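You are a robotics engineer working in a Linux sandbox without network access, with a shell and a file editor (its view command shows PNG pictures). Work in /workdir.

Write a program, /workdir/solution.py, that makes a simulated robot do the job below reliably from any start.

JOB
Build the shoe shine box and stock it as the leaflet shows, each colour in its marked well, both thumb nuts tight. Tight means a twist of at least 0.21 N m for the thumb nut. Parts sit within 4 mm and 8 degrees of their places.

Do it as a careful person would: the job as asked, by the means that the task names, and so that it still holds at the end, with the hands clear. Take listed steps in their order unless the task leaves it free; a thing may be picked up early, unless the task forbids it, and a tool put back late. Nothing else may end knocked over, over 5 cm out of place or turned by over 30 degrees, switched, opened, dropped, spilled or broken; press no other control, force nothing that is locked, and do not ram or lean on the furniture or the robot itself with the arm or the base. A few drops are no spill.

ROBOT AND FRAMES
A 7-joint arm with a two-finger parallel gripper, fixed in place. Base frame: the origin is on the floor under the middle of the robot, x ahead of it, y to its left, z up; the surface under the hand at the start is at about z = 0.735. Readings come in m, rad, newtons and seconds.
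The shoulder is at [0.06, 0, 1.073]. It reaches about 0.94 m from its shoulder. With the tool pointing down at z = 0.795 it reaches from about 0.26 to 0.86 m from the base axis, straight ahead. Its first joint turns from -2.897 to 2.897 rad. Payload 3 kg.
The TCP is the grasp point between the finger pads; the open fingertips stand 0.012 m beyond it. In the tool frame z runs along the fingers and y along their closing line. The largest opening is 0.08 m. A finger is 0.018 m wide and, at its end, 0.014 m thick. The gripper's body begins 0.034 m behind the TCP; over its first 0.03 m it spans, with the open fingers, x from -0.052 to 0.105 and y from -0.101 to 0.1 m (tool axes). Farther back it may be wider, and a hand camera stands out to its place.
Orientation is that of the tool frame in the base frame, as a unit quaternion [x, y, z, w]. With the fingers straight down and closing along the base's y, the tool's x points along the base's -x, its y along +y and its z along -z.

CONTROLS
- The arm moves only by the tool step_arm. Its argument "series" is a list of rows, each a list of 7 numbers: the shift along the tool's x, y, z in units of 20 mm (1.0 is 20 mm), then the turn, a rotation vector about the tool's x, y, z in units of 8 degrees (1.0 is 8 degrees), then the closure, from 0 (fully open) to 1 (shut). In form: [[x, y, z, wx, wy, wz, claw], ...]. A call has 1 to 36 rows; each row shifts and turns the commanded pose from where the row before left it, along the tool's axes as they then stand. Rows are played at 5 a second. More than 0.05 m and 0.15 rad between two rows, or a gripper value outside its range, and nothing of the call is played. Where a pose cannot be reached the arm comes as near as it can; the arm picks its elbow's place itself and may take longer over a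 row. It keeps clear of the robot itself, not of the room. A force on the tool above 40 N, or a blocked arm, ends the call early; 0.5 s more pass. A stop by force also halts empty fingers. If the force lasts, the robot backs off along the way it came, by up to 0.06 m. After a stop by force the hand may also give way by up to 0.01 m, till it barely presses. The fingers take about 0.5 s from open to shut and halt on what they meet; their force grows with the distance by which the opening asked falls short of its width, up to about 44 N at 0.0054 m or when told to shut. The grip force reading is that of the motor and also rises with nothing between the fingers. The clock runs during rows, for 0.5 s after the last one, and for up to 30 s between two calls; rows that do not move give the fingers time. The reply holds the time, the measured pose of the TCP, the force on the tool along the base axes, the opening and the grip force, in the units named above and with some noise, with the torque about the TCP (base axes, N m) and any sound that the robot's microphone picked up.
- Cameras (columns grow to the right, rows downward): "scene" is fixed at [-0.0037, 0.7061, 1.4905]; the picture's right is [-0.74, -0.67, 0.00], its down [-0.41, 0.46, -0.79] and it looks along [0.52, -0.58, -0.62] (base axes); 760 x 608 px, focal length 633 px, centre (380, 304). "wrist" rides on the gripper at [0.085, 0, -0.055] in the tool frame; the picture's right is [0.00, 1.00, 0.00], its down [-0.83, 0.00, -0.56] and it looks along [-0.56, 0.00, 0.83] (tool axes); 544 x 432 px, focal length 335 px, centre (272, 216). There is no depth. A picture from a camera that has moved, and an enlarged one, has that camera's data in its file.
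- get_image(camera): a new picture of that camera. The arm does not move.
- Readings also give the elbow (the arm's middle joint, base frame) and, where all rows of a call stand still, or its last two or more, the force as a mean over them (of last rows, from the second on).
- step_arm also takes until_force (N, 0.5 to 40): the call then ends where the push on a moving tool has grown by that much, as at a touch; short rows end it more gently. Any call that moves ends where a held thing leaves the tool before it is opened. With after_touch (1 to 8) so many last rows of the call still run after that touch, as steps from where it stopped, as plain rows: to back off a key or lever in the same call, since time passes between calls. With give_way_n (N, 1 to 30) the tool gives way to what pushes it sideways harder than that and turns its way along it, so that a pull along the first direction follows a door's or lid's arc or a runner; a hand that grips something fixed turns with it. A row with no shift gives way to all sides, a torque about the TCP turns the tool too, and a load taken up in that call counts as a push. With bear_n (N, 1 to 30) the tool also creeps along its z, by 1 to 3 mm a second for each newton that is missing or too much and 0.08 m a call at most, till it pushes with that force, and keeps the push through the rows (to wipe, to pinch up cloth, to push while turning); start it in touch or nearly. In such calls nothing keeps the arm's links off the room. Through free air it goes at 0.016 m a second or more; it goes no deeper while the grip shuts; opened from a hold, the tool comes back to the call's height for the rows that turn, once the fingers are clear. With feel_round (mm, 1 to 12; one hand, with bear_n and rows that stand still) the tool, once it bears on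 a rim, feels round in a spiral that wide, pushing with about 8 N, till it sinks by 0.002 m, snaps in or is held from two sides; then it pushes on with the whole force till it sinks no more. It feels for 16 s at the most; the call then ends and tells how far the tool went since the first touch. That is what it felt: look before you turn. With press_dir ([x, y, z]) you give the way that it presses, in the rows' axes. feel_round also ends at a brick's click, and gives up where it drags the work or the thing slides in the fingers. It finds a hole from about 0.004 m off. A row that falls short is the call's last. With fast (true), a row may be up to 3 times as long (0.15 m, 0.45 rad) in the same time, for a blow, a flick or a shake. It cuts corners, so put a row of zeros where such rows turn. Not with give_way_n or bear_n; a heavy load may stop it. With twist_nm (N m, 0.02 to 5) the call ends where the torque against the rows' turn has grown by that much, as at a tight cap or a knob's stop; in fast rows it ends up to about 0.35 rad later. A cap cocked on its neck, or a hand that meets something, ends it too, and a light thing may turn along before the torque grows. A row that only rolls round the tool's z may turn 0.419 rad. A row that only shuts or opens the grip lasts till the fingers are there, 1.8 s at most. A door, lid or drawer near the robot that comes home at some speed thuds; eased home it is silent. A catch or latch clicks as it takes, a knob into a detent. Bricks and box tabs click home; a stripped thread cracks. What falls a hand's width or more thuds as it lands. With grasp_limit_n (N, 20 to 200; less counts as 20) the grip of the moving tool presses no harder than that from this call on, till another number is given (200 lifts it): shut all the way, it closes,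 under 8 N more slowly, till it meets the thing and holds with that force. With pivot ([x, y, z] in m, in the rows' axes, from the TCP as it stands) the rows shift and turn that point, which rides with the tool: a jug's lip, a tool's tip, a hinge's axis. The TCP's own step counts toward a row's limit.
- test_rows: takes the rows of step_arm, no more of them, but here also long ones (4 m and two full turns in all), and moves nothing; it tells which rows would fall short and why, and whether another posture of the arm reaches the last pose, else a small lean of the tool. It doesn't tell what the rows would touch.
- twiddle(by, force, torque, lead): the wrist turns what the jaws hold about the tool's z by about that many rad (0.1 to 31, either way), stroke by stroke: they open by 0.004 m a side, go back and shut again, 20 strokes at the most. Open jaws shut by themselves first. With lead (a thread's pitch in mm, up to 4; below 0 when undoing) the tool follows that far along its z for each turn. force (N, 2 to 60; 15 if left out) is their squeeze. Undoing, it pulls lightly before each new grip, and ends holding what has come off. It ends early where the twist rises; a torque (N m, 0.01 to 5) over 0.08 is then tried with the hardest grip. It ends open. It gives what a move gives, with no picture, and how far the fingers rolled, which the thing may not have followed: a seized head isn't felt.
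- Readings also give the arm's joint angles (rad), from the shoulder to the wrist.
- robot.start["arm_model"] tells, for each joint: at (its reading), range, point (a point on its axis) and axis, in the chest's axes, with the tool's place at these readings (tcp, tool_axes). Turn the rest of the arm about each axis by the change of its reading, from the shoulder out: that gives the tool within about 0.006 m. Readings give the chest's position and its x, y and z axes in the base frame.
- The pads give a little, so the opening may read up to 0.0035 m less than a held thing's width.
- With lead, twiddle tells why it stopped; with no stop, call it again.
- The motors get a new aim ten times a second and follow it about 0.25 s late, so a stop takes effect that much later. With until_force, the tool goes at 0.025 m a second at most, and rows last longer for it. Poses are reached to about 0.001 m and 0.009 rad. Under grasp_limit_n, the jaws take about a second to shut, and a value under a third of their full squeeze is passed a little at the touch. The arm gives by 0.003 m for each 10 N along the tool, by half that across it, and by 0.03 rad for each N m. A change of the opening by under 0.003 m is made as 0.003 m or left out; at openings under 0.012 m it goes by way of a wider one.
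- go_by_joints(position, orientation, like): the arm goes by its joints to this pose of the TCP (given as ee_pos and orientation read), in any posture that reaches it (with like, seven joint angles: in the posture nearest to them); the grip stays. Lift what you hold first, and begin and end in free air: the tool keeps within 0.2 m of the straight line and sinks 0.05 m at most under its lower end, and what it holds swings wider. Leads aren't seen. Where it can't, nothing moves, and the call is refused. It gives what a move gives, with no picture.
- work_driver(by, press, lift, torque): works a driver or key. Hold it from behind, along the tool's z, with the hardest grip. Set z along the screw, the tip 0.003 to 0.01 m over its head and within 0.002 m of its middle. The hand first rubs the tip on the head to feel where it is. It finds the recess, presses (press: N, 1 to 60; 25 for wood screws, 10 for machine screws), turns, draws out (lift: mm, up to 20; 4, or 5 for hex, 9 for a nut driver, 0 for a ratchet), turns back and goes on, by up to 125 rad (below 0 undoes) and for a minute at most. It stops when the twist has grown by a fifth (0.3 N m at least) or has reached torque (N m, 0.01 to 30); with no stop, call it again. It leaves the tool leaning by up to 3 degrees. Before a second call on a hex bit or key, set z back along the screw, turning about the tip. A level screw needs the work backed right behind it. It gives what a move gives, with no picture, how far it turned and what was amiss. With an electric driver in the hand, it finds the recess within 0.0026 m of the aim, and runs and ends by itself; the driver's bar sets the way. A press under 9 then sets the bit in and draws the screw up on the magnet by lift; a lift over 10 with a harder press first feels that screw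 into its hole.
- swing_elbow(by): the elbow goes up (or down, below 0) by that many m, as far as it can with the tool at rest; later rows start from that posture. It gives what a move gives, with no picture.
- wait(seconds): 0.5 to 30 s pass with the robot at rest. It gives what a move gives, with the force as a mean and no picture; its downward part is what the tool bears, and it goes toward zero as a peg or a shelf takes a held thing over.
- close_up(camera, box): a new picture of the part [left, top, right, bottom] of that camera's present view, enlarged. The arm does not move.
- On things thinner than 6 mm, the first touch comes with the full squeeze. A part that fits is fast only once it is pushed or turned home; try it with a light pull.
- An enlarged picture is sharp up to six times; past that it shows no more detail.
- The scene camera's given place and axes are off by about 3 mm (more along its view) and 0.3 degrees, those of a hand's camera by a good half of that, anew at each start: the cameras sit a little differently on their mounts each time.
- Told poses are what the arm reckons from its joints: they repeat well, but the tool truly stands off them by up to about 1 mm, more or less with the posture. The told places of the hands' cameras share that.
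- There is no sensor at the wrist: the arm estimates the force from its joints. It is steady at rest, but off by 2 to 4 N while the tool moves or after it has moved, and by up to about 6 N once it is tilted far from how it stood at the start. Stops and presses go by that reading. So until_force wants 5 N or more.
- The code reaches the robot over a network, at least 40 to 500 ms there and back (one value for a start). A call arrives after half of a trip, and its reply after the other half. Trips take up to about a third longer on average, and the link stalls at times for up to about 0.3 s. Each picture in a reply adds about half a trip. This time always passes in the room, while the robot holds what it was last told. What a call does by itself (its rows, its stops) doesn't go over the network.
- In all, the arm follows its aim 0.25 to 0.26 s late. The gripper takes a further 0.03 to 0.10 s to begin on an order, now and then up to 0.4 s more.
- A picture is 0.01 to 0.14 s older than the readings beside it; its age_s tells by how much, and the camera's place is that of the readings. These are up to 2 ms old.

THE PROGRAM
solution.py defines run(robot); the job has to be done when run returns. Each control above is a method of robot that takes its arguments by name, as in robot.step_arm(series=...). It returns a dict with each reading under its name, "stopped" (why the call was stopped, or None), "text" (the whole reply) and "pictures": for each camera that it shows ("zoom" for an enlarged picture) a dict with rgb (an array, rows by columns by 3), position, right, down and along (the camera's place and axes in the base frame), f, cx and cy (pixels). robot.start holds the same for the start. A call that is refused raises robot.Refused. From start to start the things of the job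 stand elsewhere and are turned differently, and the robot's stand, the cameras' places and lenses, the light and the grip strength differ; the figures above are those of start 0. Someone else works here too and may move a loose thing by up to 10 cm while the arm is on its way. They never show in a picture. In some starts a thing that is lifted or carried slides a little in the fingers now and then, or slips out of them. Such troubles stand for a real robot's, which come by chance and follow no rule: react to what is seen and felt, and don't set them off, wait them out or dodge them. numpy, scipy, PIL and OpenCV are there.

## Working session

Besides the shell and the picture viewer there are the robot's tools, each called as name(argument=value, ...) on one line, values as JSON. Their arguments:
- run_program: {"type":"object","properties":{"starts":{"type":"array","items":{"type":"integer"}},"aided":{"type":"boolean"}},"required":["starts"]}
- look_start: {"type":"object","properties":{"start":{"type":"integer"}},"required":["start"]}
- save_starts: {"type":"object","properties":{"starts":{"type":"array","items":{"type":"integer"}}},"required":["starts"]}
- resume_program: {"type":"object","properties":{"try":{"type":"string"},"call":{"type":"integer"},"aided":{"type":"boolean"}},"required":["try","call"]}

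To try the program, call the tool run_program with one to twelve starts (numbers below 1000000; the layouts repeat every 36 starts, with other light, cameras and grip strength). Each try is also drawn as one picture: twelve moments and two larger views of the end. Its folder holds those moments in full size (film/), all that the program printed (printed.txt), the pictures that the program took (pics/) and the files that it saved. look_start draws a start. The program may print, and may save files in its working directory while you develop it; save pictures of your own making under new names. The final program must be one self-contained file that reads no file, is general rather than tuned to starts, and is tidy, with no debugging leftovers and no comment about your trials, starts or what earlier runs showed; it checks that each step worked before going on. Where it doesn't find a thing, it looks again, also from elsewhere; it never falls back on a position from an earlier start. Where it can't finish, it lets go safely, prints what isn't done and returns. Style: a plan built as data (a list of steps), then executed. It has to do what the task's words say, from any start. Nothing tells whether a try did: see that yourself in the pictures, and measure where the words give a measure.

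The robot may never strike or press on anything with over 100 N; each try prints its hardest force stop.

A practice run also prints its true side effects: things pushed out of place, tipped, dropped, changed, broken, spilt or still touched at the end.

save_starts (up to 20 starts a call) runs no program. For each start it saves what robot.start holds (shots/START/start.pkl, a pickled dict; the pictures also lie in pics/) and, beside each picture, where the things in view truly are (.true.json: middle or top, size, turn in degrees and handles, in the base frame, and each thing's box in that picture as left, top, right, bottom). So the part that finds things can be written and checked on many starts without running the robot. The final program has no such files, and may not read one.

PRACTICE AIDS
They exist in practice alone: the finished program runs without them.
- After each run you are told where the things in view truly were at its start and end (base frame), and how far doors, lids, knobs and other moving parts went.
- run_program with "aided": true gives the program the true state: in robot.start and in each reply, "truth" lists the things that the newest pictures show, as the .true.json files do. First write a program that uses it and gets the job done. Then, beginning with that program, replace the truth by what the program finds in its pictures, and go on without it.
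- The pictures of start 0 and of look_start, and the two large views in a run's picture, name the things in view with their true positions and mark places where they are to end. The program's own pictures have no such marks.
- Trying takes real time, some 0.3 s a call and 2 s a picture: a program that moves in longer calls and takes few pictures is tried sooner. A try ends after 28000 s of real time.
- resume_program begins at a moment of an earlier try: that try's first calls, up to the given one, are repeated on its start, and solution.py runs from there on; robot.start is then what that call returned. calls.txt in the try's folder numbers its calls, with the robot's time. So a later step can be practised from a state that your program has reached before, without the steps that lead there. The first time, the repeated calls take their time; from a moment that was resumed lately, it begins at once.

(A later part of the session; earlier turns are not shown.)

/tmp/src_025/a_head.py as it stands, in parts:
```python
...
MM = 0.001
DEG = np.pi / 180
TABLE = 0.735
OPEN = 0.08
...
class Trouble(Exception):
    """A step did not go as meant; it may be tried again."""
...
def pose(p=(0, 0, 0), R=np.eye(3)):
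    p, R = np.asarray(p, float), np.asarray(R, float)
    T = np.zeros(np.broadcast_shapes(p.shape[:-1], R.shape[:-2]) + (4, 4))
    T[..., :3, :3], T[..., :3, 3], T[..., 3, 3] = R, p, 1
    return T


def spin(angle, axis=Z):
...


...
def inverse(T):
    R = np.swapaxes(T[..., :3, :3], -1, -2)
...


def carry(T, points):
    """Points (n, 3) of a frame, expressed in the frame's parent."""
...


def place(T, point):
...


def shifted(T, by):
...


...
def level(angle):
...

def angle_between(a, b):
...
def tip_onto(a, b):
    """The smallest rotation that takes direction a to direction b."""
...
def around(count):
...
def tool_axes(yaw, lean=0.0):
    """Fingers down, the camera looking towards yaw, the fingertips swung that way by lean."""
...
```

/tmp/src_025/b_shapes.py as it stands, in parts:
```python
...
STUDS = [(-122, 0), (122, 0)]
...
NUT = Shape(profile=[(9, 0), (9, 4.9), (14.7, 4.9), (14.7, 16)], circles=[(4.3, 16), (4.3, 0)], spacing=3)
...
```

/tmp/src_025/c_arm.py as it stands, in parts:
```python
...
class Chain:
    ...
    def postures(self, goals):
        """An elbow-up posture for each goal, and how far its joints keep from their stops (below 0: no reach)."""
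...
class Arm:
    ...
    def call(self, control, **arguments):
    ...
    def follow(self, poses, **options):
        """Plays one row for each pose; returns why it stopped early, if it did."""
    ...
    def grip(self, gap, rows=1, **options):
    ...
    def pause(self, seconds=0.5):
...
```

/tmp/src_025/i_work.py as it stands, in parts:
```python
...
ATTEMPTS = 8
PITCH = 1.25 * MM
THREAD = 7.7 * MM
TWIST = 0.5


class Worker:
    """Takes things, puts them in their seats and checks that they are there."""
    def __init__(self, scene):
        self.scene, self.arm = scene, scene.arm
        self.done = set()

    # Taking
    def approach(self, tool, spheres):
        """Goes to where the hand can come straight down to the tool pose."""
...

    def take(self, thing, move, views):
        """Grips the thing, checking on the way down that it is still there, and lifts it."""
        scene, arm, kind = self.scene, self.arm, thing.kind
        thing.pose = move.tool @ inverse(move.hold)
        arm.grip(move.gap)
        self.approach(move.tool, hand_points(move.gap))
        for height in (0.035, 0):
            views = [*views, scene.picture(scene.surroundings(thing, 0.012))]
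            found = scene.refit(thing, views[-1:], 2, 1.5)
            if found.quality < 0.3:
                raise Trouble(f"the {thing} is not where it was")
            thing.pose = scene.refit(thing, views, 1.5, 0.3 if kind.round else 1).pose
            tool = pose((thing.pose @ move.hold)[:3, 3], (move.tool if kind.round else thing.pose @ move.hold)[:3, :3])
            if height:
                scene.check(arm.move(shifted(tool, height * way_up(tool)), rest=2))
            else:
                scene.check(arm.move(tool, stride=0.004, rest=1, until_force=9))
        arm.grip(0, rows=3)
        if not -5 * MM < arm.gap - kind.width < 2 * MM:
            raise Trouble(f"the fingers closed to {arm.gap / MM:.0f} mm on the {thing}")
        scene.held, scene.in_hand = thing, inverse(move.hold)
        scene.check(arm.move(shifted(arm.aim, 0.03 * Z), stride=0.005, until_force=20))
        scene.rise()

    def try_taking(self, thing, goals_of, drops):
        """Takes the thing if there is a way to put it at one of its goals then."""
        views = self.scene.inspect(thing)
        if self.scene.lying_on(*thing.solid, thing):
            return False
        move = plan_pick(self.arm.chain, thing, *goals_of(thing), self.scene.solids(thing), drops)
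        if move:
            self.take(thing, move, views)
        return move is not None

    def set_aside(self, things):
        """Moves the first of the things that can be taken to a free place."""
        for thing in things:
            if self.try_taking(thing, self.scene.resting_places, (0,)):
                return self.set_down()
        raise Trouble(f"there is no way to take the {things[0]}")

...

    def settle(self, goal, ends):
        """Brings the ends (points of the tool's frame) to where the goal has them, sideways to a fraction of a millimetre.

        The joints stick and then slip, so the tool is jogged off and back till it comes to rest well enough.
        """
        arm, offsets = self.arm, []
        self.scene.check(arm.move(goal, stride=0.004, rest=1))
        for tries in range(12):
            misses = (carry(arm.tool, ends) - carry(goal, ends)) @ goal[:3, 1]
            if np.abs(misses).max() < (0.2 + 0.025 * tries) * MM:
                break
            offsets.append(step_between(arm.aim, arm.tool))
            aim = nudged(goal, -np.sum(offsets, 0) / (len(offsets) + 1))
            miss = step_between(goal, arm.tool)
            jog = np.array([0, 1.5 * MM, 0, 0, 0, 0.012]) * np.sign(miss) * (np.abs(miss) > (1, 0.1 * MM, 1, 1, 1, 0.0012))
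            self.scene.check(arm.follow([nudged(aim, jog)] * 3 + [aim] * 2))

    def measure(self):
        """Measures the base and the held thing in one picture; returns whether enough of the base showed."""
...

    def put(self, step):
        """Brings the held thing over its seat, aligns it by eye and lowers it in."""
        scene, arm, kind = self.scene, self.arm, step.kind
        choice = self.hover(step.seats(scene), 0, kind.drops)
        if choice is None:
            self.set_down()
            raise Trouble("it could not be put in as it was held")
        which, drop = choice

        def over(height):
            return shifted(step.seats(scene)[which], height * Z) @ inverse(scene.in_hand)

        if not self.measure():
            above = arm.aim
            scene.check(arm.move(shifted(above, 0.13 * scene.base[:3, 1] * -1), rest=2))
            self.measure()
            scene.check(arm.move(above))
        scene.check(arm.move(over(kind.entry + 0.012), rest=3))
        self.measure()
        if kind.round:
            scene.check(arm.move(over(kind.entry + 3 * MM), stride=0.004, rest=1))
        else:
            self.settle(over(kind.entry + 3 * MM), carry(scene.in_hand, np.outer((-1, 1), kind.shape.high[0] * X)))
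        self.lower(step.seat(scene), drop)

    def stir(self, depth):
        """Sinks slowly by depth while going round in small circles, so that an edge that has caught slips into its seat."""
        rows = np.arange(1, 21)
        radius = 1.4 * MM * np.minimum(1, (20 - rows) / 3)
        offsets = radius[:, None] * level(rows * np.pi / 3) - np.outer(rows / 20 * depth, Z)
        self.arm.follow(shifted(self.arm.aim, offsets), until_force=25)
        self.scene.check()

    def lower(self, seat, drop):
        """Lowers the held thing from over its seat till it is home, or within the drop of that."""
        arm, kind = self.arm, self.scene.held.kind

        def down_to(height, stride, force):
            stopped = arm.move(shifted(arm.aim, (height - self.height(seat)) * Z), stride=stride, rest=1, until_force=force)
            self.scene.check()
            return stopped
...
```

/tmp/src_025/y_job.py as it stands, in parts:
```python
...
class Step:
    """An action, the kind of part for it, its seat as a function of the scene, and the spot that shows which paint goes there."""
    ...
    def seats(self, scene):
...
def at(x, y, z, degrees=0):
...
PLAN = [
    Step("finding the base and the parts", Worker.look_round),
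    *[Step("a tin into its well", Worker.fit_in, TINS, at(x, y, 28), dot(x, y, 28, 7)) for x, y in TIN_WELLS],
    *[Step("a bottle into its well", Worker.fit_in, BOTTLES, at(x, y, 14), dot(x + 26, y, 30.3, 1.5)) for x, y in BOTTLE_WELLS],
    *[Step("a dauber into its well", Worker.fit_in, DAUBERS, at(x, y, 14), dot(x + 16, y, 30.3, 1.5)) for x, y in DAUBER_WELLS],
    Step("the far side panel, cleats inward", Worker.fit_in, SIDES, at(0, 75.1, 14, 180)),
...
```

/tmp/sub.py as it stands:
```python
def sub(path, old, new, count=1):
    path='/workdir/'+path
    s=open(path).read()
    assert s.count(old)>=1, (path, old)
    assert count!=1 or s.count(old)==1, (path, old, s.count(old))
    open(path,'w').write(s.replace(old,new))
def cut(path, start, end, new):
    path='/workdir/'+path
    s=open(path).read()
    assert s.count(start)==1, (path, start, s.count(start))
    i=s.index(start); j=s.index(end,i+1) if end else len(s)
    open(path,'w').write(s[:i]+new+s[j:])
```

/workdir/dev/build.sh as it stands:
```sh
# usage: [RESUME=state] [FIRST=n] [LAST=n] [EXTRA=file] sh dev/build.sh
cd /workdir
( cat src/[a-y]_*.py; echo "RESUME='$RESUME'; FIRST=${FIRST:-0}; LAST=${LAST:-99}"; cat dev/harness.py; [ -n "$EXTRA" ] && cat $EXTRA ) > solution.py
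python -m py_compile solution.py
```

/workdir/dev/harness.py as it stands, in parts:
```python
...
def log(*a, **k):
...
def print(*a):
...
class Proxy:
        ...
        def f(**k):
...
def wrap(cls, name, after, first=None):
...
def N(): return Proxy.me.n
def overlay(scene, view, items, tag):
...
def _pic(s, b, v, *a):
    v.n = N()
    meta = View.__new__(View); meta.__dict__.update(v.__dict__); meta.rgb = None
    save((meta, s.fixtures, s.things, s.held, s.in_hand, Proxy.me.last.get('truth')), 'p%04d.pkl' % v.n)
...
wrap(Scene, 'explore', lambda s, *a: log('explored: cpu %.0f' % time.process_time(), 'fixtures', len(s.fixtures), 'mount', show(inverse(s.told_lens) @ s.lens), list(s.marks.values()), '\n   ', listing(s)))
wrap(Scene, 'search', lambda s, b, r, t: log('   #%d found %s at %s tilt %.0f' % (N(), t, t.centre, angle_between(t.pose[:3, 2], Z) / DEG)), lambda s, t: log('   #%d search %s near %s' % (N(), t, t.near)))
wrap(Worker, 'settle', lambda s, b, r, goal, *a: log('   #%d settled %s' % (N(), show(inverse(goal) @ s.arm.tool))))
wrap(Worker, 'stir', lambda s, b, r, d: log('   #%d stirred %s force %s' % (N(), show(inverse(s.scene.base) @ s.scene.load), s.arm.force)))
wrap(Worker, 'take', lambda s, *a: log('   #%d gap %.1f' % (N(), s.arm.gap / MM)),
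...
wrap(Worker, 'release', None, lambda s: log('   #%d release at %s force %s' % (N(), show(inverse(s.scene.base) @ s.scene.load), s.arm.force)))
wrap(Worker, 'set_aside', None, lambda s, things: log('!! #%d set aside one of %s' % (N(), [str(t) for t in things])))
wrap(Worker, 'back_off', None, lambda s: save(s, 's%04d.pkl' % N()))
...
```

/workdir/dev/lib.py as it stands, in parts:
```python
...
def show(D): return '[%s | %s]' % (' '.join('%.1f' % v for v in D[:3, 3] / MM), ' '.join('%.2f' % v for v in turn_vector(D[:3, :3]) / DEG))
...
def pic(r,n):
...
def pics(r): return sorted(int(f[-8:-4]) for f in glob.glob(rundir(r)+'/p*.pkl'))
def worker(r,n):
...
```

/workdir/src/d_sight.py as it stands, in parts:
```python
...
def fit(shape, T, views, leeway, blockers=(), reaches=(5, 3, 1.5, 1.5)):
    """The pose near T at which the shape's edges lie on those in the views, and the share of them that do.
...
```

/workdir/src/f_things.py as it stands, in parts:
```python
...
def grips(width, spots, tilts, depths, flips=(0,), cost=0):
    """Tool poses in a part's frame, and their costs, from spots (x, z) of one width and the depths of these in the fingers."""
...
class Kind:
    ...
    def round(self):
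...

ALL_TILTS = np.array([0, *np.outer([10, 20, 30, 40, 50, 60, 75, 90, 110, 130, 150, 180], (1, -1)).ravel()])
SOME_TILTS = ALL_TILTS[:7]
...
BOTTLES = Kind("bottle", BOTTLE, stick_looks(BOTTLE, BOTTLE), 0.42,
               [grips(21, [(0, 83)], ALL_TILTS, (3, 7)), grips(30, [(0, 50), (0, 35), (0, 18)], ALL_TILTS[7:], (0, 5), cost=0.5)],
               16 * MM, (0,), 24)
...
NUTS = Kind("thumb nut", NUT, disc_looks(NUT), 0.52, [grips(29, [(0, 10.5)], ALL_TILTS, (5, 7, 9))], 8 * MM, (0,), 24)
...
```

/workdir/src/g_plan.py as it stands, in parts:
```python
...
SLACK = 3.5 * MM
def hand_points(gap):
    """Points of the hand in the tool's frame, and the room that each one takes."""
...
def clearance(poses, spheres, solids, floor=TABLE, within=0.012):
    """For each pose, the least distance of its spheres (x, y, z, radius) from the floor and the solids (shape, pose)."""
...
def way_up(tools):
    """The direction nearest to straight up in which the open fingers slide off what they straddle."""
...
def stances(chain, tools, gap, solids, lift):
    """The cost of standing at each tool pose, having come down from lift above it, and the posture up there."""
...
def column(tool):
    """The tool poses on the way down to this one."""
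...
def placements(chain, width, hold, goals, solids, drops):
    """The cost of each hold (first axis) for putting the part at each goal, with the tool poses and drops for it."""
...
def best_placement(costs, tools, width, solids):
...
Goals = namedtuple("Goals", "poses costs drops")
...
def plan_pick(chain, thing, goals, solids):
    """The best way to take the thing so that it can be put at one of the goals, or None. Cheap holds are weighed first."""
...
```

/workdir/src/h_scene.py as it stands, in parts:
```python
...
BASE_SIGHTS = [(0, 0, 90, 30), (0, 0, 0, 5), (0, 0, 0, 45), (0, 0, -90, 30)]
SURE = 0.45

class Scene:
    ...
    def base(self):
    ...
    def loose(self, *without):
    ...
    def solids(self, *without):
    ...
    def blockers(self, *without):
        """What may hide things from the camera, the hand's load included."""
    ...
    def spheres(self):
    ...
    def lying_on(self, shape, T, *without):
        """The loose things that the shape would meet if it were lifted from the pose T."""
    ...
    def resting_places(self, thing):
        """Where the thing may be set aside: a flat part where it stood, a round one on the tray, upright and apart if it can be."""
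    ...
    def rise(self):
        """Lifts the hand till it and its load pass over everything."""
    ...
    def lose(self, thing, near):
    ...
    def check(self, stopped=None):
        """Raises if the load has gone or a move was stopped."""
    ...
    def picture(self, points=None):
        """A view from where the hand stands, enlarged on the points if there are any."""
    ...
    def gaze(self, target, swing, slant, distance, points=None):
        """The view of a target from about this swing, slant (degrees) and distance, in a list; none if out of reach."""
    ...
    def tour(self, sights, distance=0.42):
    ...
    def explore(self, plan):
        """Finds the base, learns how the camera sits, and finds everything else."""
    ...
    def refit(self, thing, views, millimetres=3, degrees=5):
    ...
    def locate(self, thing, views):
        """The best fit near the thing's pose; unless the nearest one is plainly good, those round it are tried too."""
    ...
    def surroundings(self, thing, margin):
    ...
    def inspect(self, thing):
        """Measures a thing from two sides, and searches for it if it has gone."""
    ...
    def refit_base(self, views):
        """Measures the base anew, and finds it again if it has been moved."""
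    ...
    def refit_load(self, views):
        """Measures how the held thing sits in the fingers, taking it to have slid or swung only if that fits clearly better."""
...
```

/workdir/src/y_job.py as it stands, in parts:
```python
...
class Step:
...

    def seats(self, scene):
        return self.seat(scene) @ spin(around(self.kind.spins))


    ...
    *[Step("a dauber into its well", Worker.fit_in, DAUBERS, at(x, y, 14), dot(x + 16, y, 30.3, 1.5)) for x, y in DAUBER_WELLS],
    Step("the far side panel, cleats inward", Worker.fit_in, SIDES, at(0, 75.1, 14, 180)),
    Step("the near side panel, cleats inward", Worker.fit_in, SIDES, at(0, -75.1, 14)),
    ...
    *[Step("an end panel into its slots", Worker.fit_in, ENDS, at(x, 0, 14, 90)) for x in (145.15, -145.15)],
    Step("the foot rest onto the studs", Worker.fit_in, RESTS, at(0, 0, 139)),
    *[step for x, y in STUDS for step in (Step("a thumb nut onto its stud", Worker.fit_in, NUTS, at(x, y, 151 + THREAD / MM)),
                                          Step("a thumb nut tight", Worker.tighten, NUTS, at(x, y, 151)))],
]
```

```bash
cd /workdir && cat > /tmp/ed2.py <<'E'
import sys; sys.path.insert(0,'/tmp')
from sub import *
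P='src/i_work.py'
cut(P,'    def take(','    def settle(','''    def take(self, thing, move, views):
        """Grips the thing, checking on the way down that it is still there, and lifts it."""
        scene, arm, kind = self.scene, self.arm, thing.kind
        thing.pose = move.tool @ inverse(move.hold)
        arm.grip(move.gap)
        self.approach(move.tool, hand_points(move.gap))
        for height in (0.035, 0):
            views = [*views, scene.picture(scene.surroundings(thing, 0.012))]
            found = scene.refit(thing, views[-1:], 2, 1.5)
            if found.quality < kind.sure - 0.08:
                raise Trouble(f"the {thing} is not where it was")
            thing.pose = scene.refit(thing, views, 1.5, 0.3 if kind.round else 1).pose
            tool = pose((thing.pose @ move.hold)[:3, 3], (move.tool if kind.round else thing.pose @ move.hold)[:3, :3])
            if height:
                scene.check(arm.move(shifted(tool, height * way_up(tool)), rest=2))
            else:
                scene.check(arm.move(tool, stride=0.004, rest=1, until_force=9))
        arm.grip(0, rows=3)
        if not -5 * MM < arm.gap - move.width < 2 * MM:
            raise Trouble(f"the fingers closed to {arm.gap / MM:.0f} mm on the {thing}")
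        scene.held, scene.in_hand, scene.width = thing, inverse(move.hold), move.width
        thing.home, thing.near, self.failures = thing.pose, None, 0
        scene.check(arm.move(shifted(arm.aim, 0.03 * Z), stride=0.005, until_force=20))
        scene.rise()

    def pick(self, thing, goals_of):
        """Takes the thing so that it can be put at one of its goals, or else returns the things that hinder that.

        If no other thing does, that is the thing itself: it lies badly.
        """
        scene, chain = self.scene, self.arm.chain
        views = scene.inspect(thing)
        on_top, goals = scene.lying_on(*thing.solid, thing), goals_of(thing)
        move = None if on_top else plan_pick(chain, thing, goals, scene.solids(thing))
        if move:
            return self.take(thing, move, views)
        move = None if on_top else plan_pick(chain, thing, goals, scene.solids(thing, *scene.loose()))
        others = scene.loose(thing) if move else []
        return on_top or [t for t in others if clearance(column(move.tool), hand_points(move.gap), [t.solid], 0).min() < 2 * MM] or [thing]

    def set_aside(self, thing, waiting=()):
        """Moves the thing to a free place, or else one that hinders that."""
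        hindering = self.pick(thing, self.scene.resting_places)
        if not hindering:
            return self.set_down()
        others = [t for t in hindering if t not in (thing, *waiting)]
        if not others:
            raise Trouble(f"there is no way to take the {thing}")
        self.set_aside(others[0], (thing, *waiting))

    def fetch(self, thing, step):
        """Takes the thing for its seat. What lies on the base goes first; so does what hinders, unless the thing can be laid better."""
        scene = self.scene
        for _ in range(8):
            litter = [t for t in scene.loose(thing) if (np.abs(place(inverse(scene.base), t.centre)) < (0.16, 0.09, 1)).all()]
            hindering = litter or self.pick(thing, lambda _: step.goals(scene))
            if not hindering:
                return
            self.set_aside(thing if thing.kind.round and not thing.moves and not litter else hindering[0])
        raise Trouble(f"there is no way to take the {thing}")

    # Putting

    def hover(self, goals):
        """Brings the held thing over the goal that suits its hold best; returns which that is and the drop for it, or None."""
        scene, arm = self.scene, self.arm
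        arm.pause()
        scene.refit_load([scene.picture()])
        hold = inverse(scene.in_hand)
        costs, tools, drops = placements(arm.chain, scene.width, hold[None], goals.poses, scene.solids(), goals.drops)
        best = best_placement(goals.costs + costs[0], tools[0], scene.width, scene.solids())
        if best is None:
            return None
        self.approach(goals.poses[best] @ hold, scene.spheres())
        return best, drops[0, best]

    def set_down(self):
        scene, arm, thing = self.scene, self.arm, self.scene.held
        goals = scene.resting_places(thing)
        choice = self.hover(goals)
        if choice is None:
            raise Trouble(f"the {thing} can't be set down as it is held")
        scene.refit_load([scene.picture()])
        goal = goals.poses[choice[0]]
        scene.check(arm.move(shifted(goal @ inverse(scene.in_hand), (0.012 if thing.kind.round else 0.018) * Z), rest=2))
        if thing.kind.round:
            arm.move(shifted(arm.aim, -0.014 * Z), stride=MM, rest=1, until_force=6)
            scene.check()
        else:
            self.lower(goal, 0.015, 0)
        thing.moves += 1
        self.release()

    def release(self):
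        scene, arm = self.scene, self.arm
        thing, scene.held = scene.held, None
        thing.pose = scene.load
        arm.grip(scene.width + 2 * SLACK, rows=2)
        scene.check(arm.move(shifted(arm.aim, 0.025 * way_up(arm.aim)), stride=0.006))
        scene.rise()

''')
cut(P,'    def put(',None,'''    def put(self, step):
        """Brings the held thing over its seat, aligns it by eye and lowers it in."""
        scene, arm, kind = self.scene, self.arm, step.kind
        choice = self.hover(step.goals(scene))
        if choice is None:
            self.set_down()
            raise Trouble("it could not be put in as it was held")
        which, drop = choice

        def over(height):
            return shifted(step.goals(scene).poses[which], height * Z) @ inverse(scene.in_hand)

        if not self.measure():
            above = arm.aim
            scene.check(arm.move(shifted(above, -0.13 * scene.base[:3, 1]), rest=2))
            self.measure()
            scene.check(arm.move(above))
        scene.check(arm.move(over(kind.entry + 0.012), rest=3))
        self.measure()
        if kind.round:
            scene.check(arm.move(over(kind.entry + 3 * MM), stride=0.004, rest=1))
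        else:
            self.settle(over(kind.entry + 3 * MM), carry(scene.in_hand, np.outer((-1, 1), kind.shape.high[0] * X)))
        self.lower(step.seat(scene), kind.entry, drop)

    def stir(self, depth, radius):
        """Sinks slowly by depth while going round in small circles, so that an edge that has caught slips into its seat."""
        rows = np.arange(1, 21)
        offsets = radius * np.minimum(1, (20 - rows) / 3)[:, None] * level(rows * np.pi / 3) - np.outer(rows / 20 * depth, Z)
        self.arm.follow(shifted(self.arm.aim, offsets), until_force=25)
        self.scene.check()

    def lower(self, seat, entry, drop):
        """Lowers the held thing from over the entry of its seat till it is home, or within the drop of that."""
        scene, arm = self.scene, self.arm

        def down_to(height, stride, force):
            stopped = arm.move(shifted(arm.aim, (height - self.height(seat)) * Z), stride=stride, rest=1, until_force=force)
            scene.check()
            return stopped

        if scene.held.kind.round:
            down_to(entry - 5 * MM, MM, 7)
        for radius in (1.4 * MM, 2 * MM, 2.6 * MM):
            if self.height(seat) > entry - 3.5 * MM:
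                self.stir(np.clip(self.height(seat) - entry, 0, 3 * MM) + 4 * MM, radius)
            stopped = down_to(drop + 5 * MM, 3 * MM, 10) if self.height(seat) > drop + 7 * MM else None
            stopped = stopped or down_to(drop - 0.5 * MM, 1.5 * MM, 8)
            if self.height(seat) < min(drop + 4 * MM, entry - 2.5 * MM):
                return
            self.stir(2 * MM, 1.4 * MM)
        self.failures += 1
        raise Trouble(f"the {scene.held} stops {self.height(seat) / MM:.0f} mm over its seat")

    def sits(self, thing, step, views):
        """Whether the views show the thing in its seat."""
        found, seat, middle = self.scene.locate(thing, views), step.seat(self.scene), thing.kind.shape.middle
        off = np.linalg.norm(place(found.pose, middle) - place(seat, middle))
        if found.quality > thing.kind.sure and off < 3.2 * MM and angle_between(found.pose[:3, 2], Z) < 6 * DEG:
            thing.pose, thing.step = pose(seat[:3, 3], tip_onto(found.pose[:3, 2], Z) @ found.pose[:3, :3]), step
        return thing.step is step

    # Screwing

    def straddle(self, nut, axes):
        """Measures the nut on its stud from just above it, and lowers the open fingers round it."""
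        scene, arm = self.scene, self.arm
        arm.grip(NUTS.grips[0].width + 4 * SLACK)
        scene.check(arm.move(pose(place(nut.pose, 0.028 * Z), axes), rest=2))
        views = [scene.picture()]
        scene.refit_base(views)
        found = fit(NUT, nut.pose, views, [0.5, 0.5, 3, 0, 0, 0], reaches=(4, 2.5, 1.5, 1))
        if found.quality < NUTS.sure - 0.08:
            scene.lose(nut, nut.centre)
            raise Trouble("the nut is not on its stud")
        nut.pose = found.pose
        scene.check(arm.move(pose(place(nut.pose, 0.018 * Z), axes), stride=0.003, rest=1, until_force=9))

    def withstands(self):
        """Turns the nut on with the hardest grip; returns whether it stays behind, so that its corners force the fingers apart.

        That takes a twist of about half a newton metre.
        """
        arm = self.arm
        arm.grip(0, rows=3)
        least = arm.gap
        for _ in range(22):
            self.scene.check(arm.follow([arm.aim @ spin(0.06)]))
            least = min(least, arm.gap)
            if NUT_FLATS[0] < least < NUT_FLATS[1] and arm.gap > least + 0.45 * MM:
                return True
        return False

    # The actions of the plan

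    def look_round(self, step):
        self.scene.explore(PLAN)

    def fit_in(self, step):
        scene = self.scene
        things = [t for t in scene.things if (t.kind, t.paint, t.step) == (step.kind, scene.marks.get(step, t.paint), None)]
        if scene.held and (scene.held not in things or self.failures > 1):
            self.set_down()
        if scene.held is None:
            seat = step.seat(scene)[:3, 3]
            self.fetch(min(things, key=lambda t: np.inf if t.pose is None else np.linalg.norm(t.centre - seat)), step)
        thing = scene.held
        self.put(step)
        self.release()
        self.arm.pause()
        views = [scene.picture()]
        scene.refit_base(views)
        if not (self.sits(thing, step, views) or self.sits(thing, step, scene.inspect(thing))):
            raise Trouble(f"the {thing} does not sit right")

    def tighten(self, step):
        """Runs the nut down, centring the hand on it every two turns, till it is seen on the foot rest and withstands a hard twist."""
        scene, arm = self.scene, self.arm
        nut = min((t for t in scene.things if t.kind is NUTS and t.step), key=lambda t: np.linalg.norm(t.centre - step.seat(scene)[:3, 3]))
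        tools = nut.pose @ pose(0.019 * Z, tool_axes(around(12)))
        arm.grip(NUTS.grips[0].width + 4 * SLACK)
        costs = stances(arm.chain, tools, arm.gap, scene.solids(nut), 0.06)[0]
        costs += stances(arm.chain, tools @ spin(1.3), arm.gap, scene.solids(nut), 0.06)[0]
        self.approach(tools[costs.argmin()], hand_points(arm.gap))
        axes, stopped = tip_onto(arm.aim[:3, 2], -Z) @ arm.aim[:3, :3], None
        for _ in range(14):
            self.straddle(nut, axes)
            slack = nut.pose[2, 3] - step.seat(scene)[2, 3]
            stiff = (stopped or slack < MM) and self.withstands()
            if stiff and slack < 2.2 * MM:
                arm.grip(NUTS.grips[0].width + 4 * SLACK, rows=2)
                return scene.rise()
            by = -3.0 if stiff else float(np.clip(2 * np.pi * slack / PITCH + 2, 3, 12.5))
            stopped = arm.call("twiddle", by=by, force=40 if stiff else 15, torque=TWIST, lead=np.sign(by) * PITCH / MM)
            arm.aim = arm.tool
            nut.pose = shifted(nut.pose, -np.clip(arm.reply["fingers rolled"] / (2 * np.pi) * PITCH, -MM, max(slack, 0)) * Z)
        raise Trouble("the nut does not come tight")

    def review(self, step):
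        """Looks whether all that has been put in still sits; what doesn't is sought, and its step is to be done again."""
        scene = self.scene
        views = scene.tour(REVIEW_SIGHTS, 0.3)
        scene.refit_base(views)
        for thing in [t for t in scene.things if t.step]:
            found = scene.refit(thing, views, 1, 1.5)
            if found.count > 60 and found.quality < thing.kind.sure - 0.08:
                its_step, thing.step = thing.step, None
                self.done.remove(its_step)
                if self.sits(thing, its_step, scene.inspect(thing)):
                    self.done.add(its_step)

    def withdraw(self, step):
        self.scene.rise()
        self.scene.gaze(place(self.scene.base, 0.08 * Z), 0, 35, 0.45)

    # Carrying out

    def back_off(self):
        """Frees the hand after trouble; a thing that it holds stays in it."""
        if self.scene.held is None:
            self.arm.grip(min(self.arm.gap + 0.014, OPEN), rows=2)
        self.scene.rise()
        if self.scene.held is None:
            self.arm.grip(0.06)

    def let_go(self):
        """Sets down what is held, in its resting place or else straight below, and takes the hand clear."""
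        def lower_and_release():
            self.arm.move(shifted(self.arm.aim, (TABLE - self.arm.aim[2, 3]) * Z), stride=0.005, until_force=6)
            self.release()

        for action in (self.back_off, self.set_down, lower_and_release):
            try:
                if self.scene.held or action == self.back_off:
                    action()
            except Trouble as trouble:
                print(f"letting go: {trouble}")

    def attempt(self, step):
        for tries in range(ATTEMPTS):
            try:
                if tries:
                    self.back_off()
                step.action(self, step)
                self.done.add(step)
                return True
            except Trouble as trouble:
                print(f"{step.name}: {trouble}")
        return False

    def carry_out(self, plan):
        """Always goes on with the first step that isn't done."""
        left = plan
        while left and self.attempt(left[0]):
            left = [step for step in plan if step not in self.done]
        if left:
            self.let_go()
            print("Not done: " + "; ".join(step.name for step in left))
        else:
            print("The box is built and stocked, and both nuts are tight.")
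''')
sub(P,'''TWIST = 0.5
''','''TWIST = 0.5
NUT_FLATS = 25 * MM, 27.9 * MM
''')
sub(P,'''        self.done = set()
''','''        self.done, self.failures = set(), 0
''')
sub('src/h_scene.py','SURE = 0.45','REVIEW_SIGHTS = [(0, 0, 60, 15), (0, 0, -60, 15)]\nSURE = 0.45')
P='src/y_job.py'
sub(P,'''    def seats(self, scene):
        return self.seat(scene) @ spin(around(self.kind.spins))
''','''    def goals(self, scene):
        return Goals(self.seat(scene) @ spin(around(self.kind.spins)), 0, self.kind.drops)
''')
sub(P,'''    Step("the far side panel''','''    Step("checking the stock", Worker.review),
    Step("the far side panel''')
sub(P,'''    Step("the foot rest onto''','''    Step("checking the walls", Worker.review),
    Step("the foot rest onto''')
sub(P,'''at(x, y, 151)))],
''','''at(x, y, 151)))],
    Step("the first nut still tight", Worker.tighten, NUTS, at(*STUDS[0], 151)),
    Step("the hand clear", Worker.withdraw),
''')
P='dev/harness.py'
sub(P,"meta.rgb = None","meta.rgb = None; meta.blurs = {}")
sub(P,"lambda s, b, r, d: log('   #%d stirred","lambda s, b, r, *a: log('   #%d stirred")
sub(P,"lambda s, things: log('!! #%d set aside one of %s' % (N(), [str(t) for t in things])))","lambda s, t, *a: log('!! #%d set aside %s' % (N(), t)))\nwrap(Worker, 'withstands', lambda s, b, r: log('   #%d withstands %s gap %.1f' % (N(), r, s.arm.gap / MM)))\nwrap(Worker, 'straddle', lambda s, b, r, nut, *a: log('   #%d nut at %s' % (N(), show(inverse(s.scene.base) @ nut.pose))))")
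cut(P,"wrap(Scene, 'search'","wrap(Worker, 'settle'","""_identify = identify
def identify(survey, wanted, known):
    _identify(survey, wanted, known)
    log('   #%d identify' % N(), ['%s %s' % (t, None if t.pose is None else '%s t%.0f' % (t.centre, angle_between(t.pose[:3, 2], Z) / DEG)) for t in wanted] if len(wanted) < 4 else '')
def _locate(s, b, f, thing, views):
    log('   #%d locate %s q%.2f n%d %s tilt %.0f' % (N(), thing, f.quality, f.count, show(inverse(thing.pose) @ f.pose), angle_between(f.pose[:3, 2], Z) / DEG))
    for v in views[-2:]: overlay(s, v, [(thing.kind.shape, f.pose, s.blockers(thing))], 'r')
wrap(Scene, 'locate', _locate)
wrap(Scene, 'lose', None, lambda s, t, near: log('!! #%d lost %s near %s' % (N(), t, near)))
""")
E
python /tmp/ed2.py && sh dev/build.sh && cat > /tmp/tp.py <<'E'
import sys; sys.path.insert(0,'/workdir/dev')
from lib import *
for r,n,name,k in (('025_6',152,'white bottle',4),('025_14',189,'blue bottle',5),('025_12',400,'blue bottle',5)):
    ps=[p for p in pics(r) if p<=n]
    w=worker(r,183 if r!='025_6' else 146) if r!='025_12' else worker(r,230); sc=w.scene
    t=[t for t in sc.things if str(t)==name][0]
    for G in (PLAN[k].goals(sc), sc.resting_places(t)):
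        t0=time.time(); m=plan_pick(w.arm.chain,t,G,sc.solids(t))
        print(r,name,round(time.time()-t0,1),m and (round(m.cost,1),m.width,m.gap,show(m.hold@spin(np.pi,Y)),m.tool[:3,2]))
E
python /tmp/tp.py
```

```text
025_6 white bottle 0.5 None
025_6 white bottle 0.7 None
025_14 blue bottle 0.7 None
025_14 blue bottle 1.2 (np.float64(11.5), 0.03, np.float64(0.044), '[5.0 0.0 35.0 | 0.00 90.00 0.00]', array([-0.365,  0.011, -0.931]))
025_12 blue bottle 0.9 None
025_12 blue bottle 1.6 (np.float64(11.7), 0.03, np.float64(0.044), '[0.0 0.0 18.0 | 0.00 90.00 0.00]', array([-0.188,  0.303, -0.934]))
```

```bash
cd /workdir && cat > /tmp/tp.py <<'E'
import sys; sys.path.insert(0,'/workdir/dev')
from lib import *
w=worker('025_6',146); sc=w.scene; ch=w.arm.chain
t=[t for t in sc.things if str(t)=='white bottle'][0]
print(t.centre,t.pose[:3,2],ch.shoulder)
for width,holds,costs in t.kind.grips:
    tools=(t.pose@spin(around(24))@holds[:,None]).reshape(-1,4,4)
    ok=(tools[:,2,2]<-.3)&(np.abs(tools[:,2,1])<.65)
    room=clearance(tools[ok],hand_points(width+.007),sc.solids(t))
    q,j=ch.postures(tools[ok])
    print(len(tools),ok.sum(),(room>.0008).sum(),(j>.05).sum(),(j>-1).sum(),((room>.0008)&(j>.05)).sum())
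    for i in np.argsort(-j)[:8]: print(tools[ok][i,:3,2],tools[ok][i,:3,3],round(room[i]*1000,1),j[i].round(2),q[i].round(2))
print(ch.low,ch.high)
E
python /tmp/tp.py
```

```text
[0.876 0.216 0.751] [0.667 0.743 0.059] [0.06  0.    1.073]
1200 200 33 30 34 0
[ 0.606  0.377 -0.7  ] [0.897 0.241 0.758] -19.8 0.32 [ 0.17  1.41  0.26  0.88  0.44  0.13 -1.23]
[ 0.74   0.25  -0.624] [0.896 0.241 0.758] -20.3 0.28 [ 0.23  1.44  0.1   0.92  0.02 -0.11 -0.84]
[ 0.606  0.377 -0.7  ] [0.899 0.242 0.755] -22.6 0.28 [ 0.19  1.44  0.24  0.83  0.44  0.15 -1.22]
[ 0.61  -0.024 -0.792] [0.897 0.243 0.759] -8.5 0.26 [ 0.48  1.44 -0.38  0.81  0.11  0.32 -0.47]
[ 0.74   0.25  -0.624] [0.899 0.242 0.755] -22.8 0.25 [ 0.24  1.47  0.1   0.86  0.03 -0.09 -0.85]
[ 0.606  0.377 -0.7  ] [0.897 0.241 0.758] -24.6 0.25 [ 0.37  1.42 -0.1   0.8   1.05  0.25  1.66]
[ 0.74   0.25  -0.624] [0.896 0.241 0.758] -20.3 0.23 [ 0.1   1.5   0.22  0.8  -0.85 -0.03 -3.29]
[ 0.46   0.511 -0.727] [0.898 0.24  0.758] -17.4 0.22 [ 0.03  1.48  0.51  0.77  0.16  0.39 -1.04]
2592 480 22 158 164 0
[ 0.446  0.131 -0.886] [0.856 0.194 0.754] -4.7 0.56 [ 0.23  1.17  0.02  1.22  0.04  0.27 -0.68]
[ 0.46   0.511 -0.727] [0.856 0.192 0.753] -5.4 0.55 [ 0.25  1.18 -0.04  1.15  1.28  0.44  1.45]
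[ 0.61  -0.024 -0.792] [0.855 0.195 0.753] -14.0 0.54 [ 0.39  1.19 -0.24  1.28 -0.33  0.07 -0.23]
[ 0.446  0.131 -0.886] [0.858 0.195 0.749] -8.2 0.54 [ 0.23  1.19  0.02  1.2   0.04  0.27 -0.68]
[ 0.598  0.665 -0.448] [0.855 0.192 0.752] -12.3 0.54 [ 0.18  1.19 -0.    1.18  1.91  0.62  0.83]
[ 0.46   0.511 -0.727] [0.856 0.192 0.753] -22.7 0.53 [ 0.04  1.2   0.29  1.19  0.89  0.29 -1.57]
[ 0.46   0.511 -0.727] [0.858 0.195 0.749] -6.9 0.53 [ 0.26  1.2  -0.04  1.13  1.27  0.45  1.46]
[ 0.61  -0.024 -0.792] [0.858 0.195 0.749] -17.9 0.52 [ 0.39  1.21 -0.24  1.26 -0.33  0.08 -0.23]
[-2.862 -1.728 -2.862  0.105 -2.862 -0.576 -3.648] [2.862 1.728 2.862 3.037 2.862 3.124 2.077]
```

```bash
cd /workdir && cat > /tmp/tp.py <<'E'
import sys; sys.path.insert(0,'/workdir/dev')
from lib import *
w=worker('025_6',146); sc=w.scene; ch=w.arm.chain
t=[t for t in sc.things if str(t)=='white bottle'][0]
t.pose=[u for u in pic('025_6',158).things if str(u)=='white bottle'][0].pose
print(t.centre,t.pose[:3,2],ch.shoulder)
for u in sc.loose(): print(u,u.centre)
width,holds,costs=t.kind.grips[1]
tools=(t.pose@spin(around(24))@holds[:,None]).reshape(-1,4,4)
ok=(tools[:,2,2]<-.3)&(np.abs(tools[:,2,1])<.65); tools=tools[ok]
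room=clearance(tools,hand_points(width+.007),sc.solids(t)); r0=clearance(tools,hand_points(width+.007),[])
q,j=ch.postures(tools)
for i in np.argsort(-np.minimum(j/30,r0))[:12]: print(tools[i,:3,2],tools[i,:3,0],tools[i,:3,3],round(room[i]*1000,1),round(r0[i]*1000,1),j[i].round(2),q[i].round(2))
for S in (sc.solids(t),sc.solids(t,*sc.loose())):
  for G in (PLAN[4].goals(sc), sc.resting_places(t)):
        t0=time.time(); m=plan_pick(w.arm.chain,t,G,S)
        print(round(time.time()-t0,1),m and (round(m.cost,1),m.width,m.gap,show(m.hold@spin(np.pi,Y)),m.tool[:3,2]))
E
python /tmp/tp.py
```

```text
[0.877 0.216 0.75 ] [ 0.686  0.728 -0.006] [0.06  0.    1.073]
blue bottle [0.727 0.26  0.789]
white bottle [0.877 0.216 0.75 ]
black dauber [ 0.683 -0.031  0.779]
brown dauber [0.657 0.314 0.787]
cream dauber [0.8   0.233 0.779]
red side panel [0.217 0.548 0.769]
red side panel [0.249 0.518 0.769]
yellow divider [0.187 0.576 0.769]
green end panel [0.047 0.6   0.805]
green end panel [0.156 0.715 0.805]
wooden foot rest [0.144 0.617 0.762]
yellow thumb nut [0.678 0.118 0.752]
yellow thumb nut [0.597 0.24  0.751]
[ 0.231  0.245 -0.942] [-0.646 -0.686 -0.336] [0.857 0.195 0.755] -2.0 5.8 0.45 [ 0.19  1.23  0.04  1.    0.26  0.64 -0.8 ]
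[ 0.231  0.245 -0.942] [-0.646 -0.686 -0.336] [0.868 0.207 0.755] -6.6 5.7 0.28 [ 0.21  1.32  0.04  0.83  0.24  0.72 -0.76]
[ 0.438  0.464 -0.77 ] [0.528 0.561 0.638] [0.856 0.194 0.754] -5.8 4.3 0.47 [ 0.28  1.18 -0.06  1.15  1.16  0.43  1.61]
[ 0.438  0.464 -0.77 ] [0.528 0.561 0.638] [0.867 0.206 0.754] -3.4 4.2 0.4 [ 0.31  1.24 -0.11  1.05  1.14  0.46  1.68]
[ 0.438  0.464 -0.77 ] [0.528 0.561 0.638] [0.878 0.217 0.754] -4.5 4.1 0.32 [ 0.33  1.3  -0.14  0.95  1.11  0.49  1.76]
[ 0.231  0.245 -0.942] [0.646 0.686 0.336] [0.857 0.195 0.755] -5.6 5.8 0.04 [-0.13  1.34  0.61  0.98 -0.54  0.69 -3.61]
[ 0.231  0.245 -0.942] [-0.646 -0.686 -0.336] [0.858 0.196 0.75 ] -4.8 1.1 0.42 [ 0.19  1.25  0.04  0.97  0.26  0.65 -0.8 ]
[ 0.231  0.245 -0.942] [0.646 0.686 0.336] [0.858 0.196 0.75 ] -2.1 1.1 0.03 [-0.12  1.36  0.6   0.96 -0.53  0.69 -3.62]
[ 0.231  0.245 -0.942] [-0.646 -0.686 -0.336] [0.87  0.208 0.75 ] -8.2 1.0 0.25 [ 0.13  1.36  0.21  0.8   0.01  0.72 -0.68]
[ 0.438  0.464 -0.77 ] [0.528 0.561 0.638] [0.858 0.196 0.75 ] -8.9 0.4 0.46 [ 0.28  1.2  -0.07  1.13  1.16  0.44  1.62]
[ 0.438  0.464 -0.77 ] [0.528 0.561 0.638] [0.87  0.208 0.75 ] -4.6 0.3 0.38 [ 0.31  1.26 -0.12  1.02  1.13  0.47  1.7 ]
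[ 0.438  0.464 -0.77 ] [0.528 0.561 0.638] [0.88  0.219 0.75 ] -8.4 0.2 0.3 [ 0.33  1.33 -0.15  0.92  1.1   0.5   1.78]
0.4 None
0.6 None
0.4 None
0.5 (np.float64(13.8), 0.03, np.float64(0.044), '[-4.7 0.0 16.3 | -0.00 -110.00 -0.00]', array([ 0.231,  0.245, -0.942]))
```

```bash
cd /workdir && python - <<'E'
import sys; sys.path.insert(0,'/tmp')
from sub import *
P='src/f_things.py'
sub(P,"[10, 20, 30, 40, 50, 60, 75, 90, 110, 130, 150, 180]","[10, 20, 30, 40, 50, 60, 75, 90, 105, 120, 135, 155, 180]")
sub(P,"ALL_TILTS[7:], (0, 5), cost=0.5","ALL_TILTS[7:], (2, 7), cost=0.5")
E
LAST=10 sh dev/build.sh
```

```text
(no output)
```

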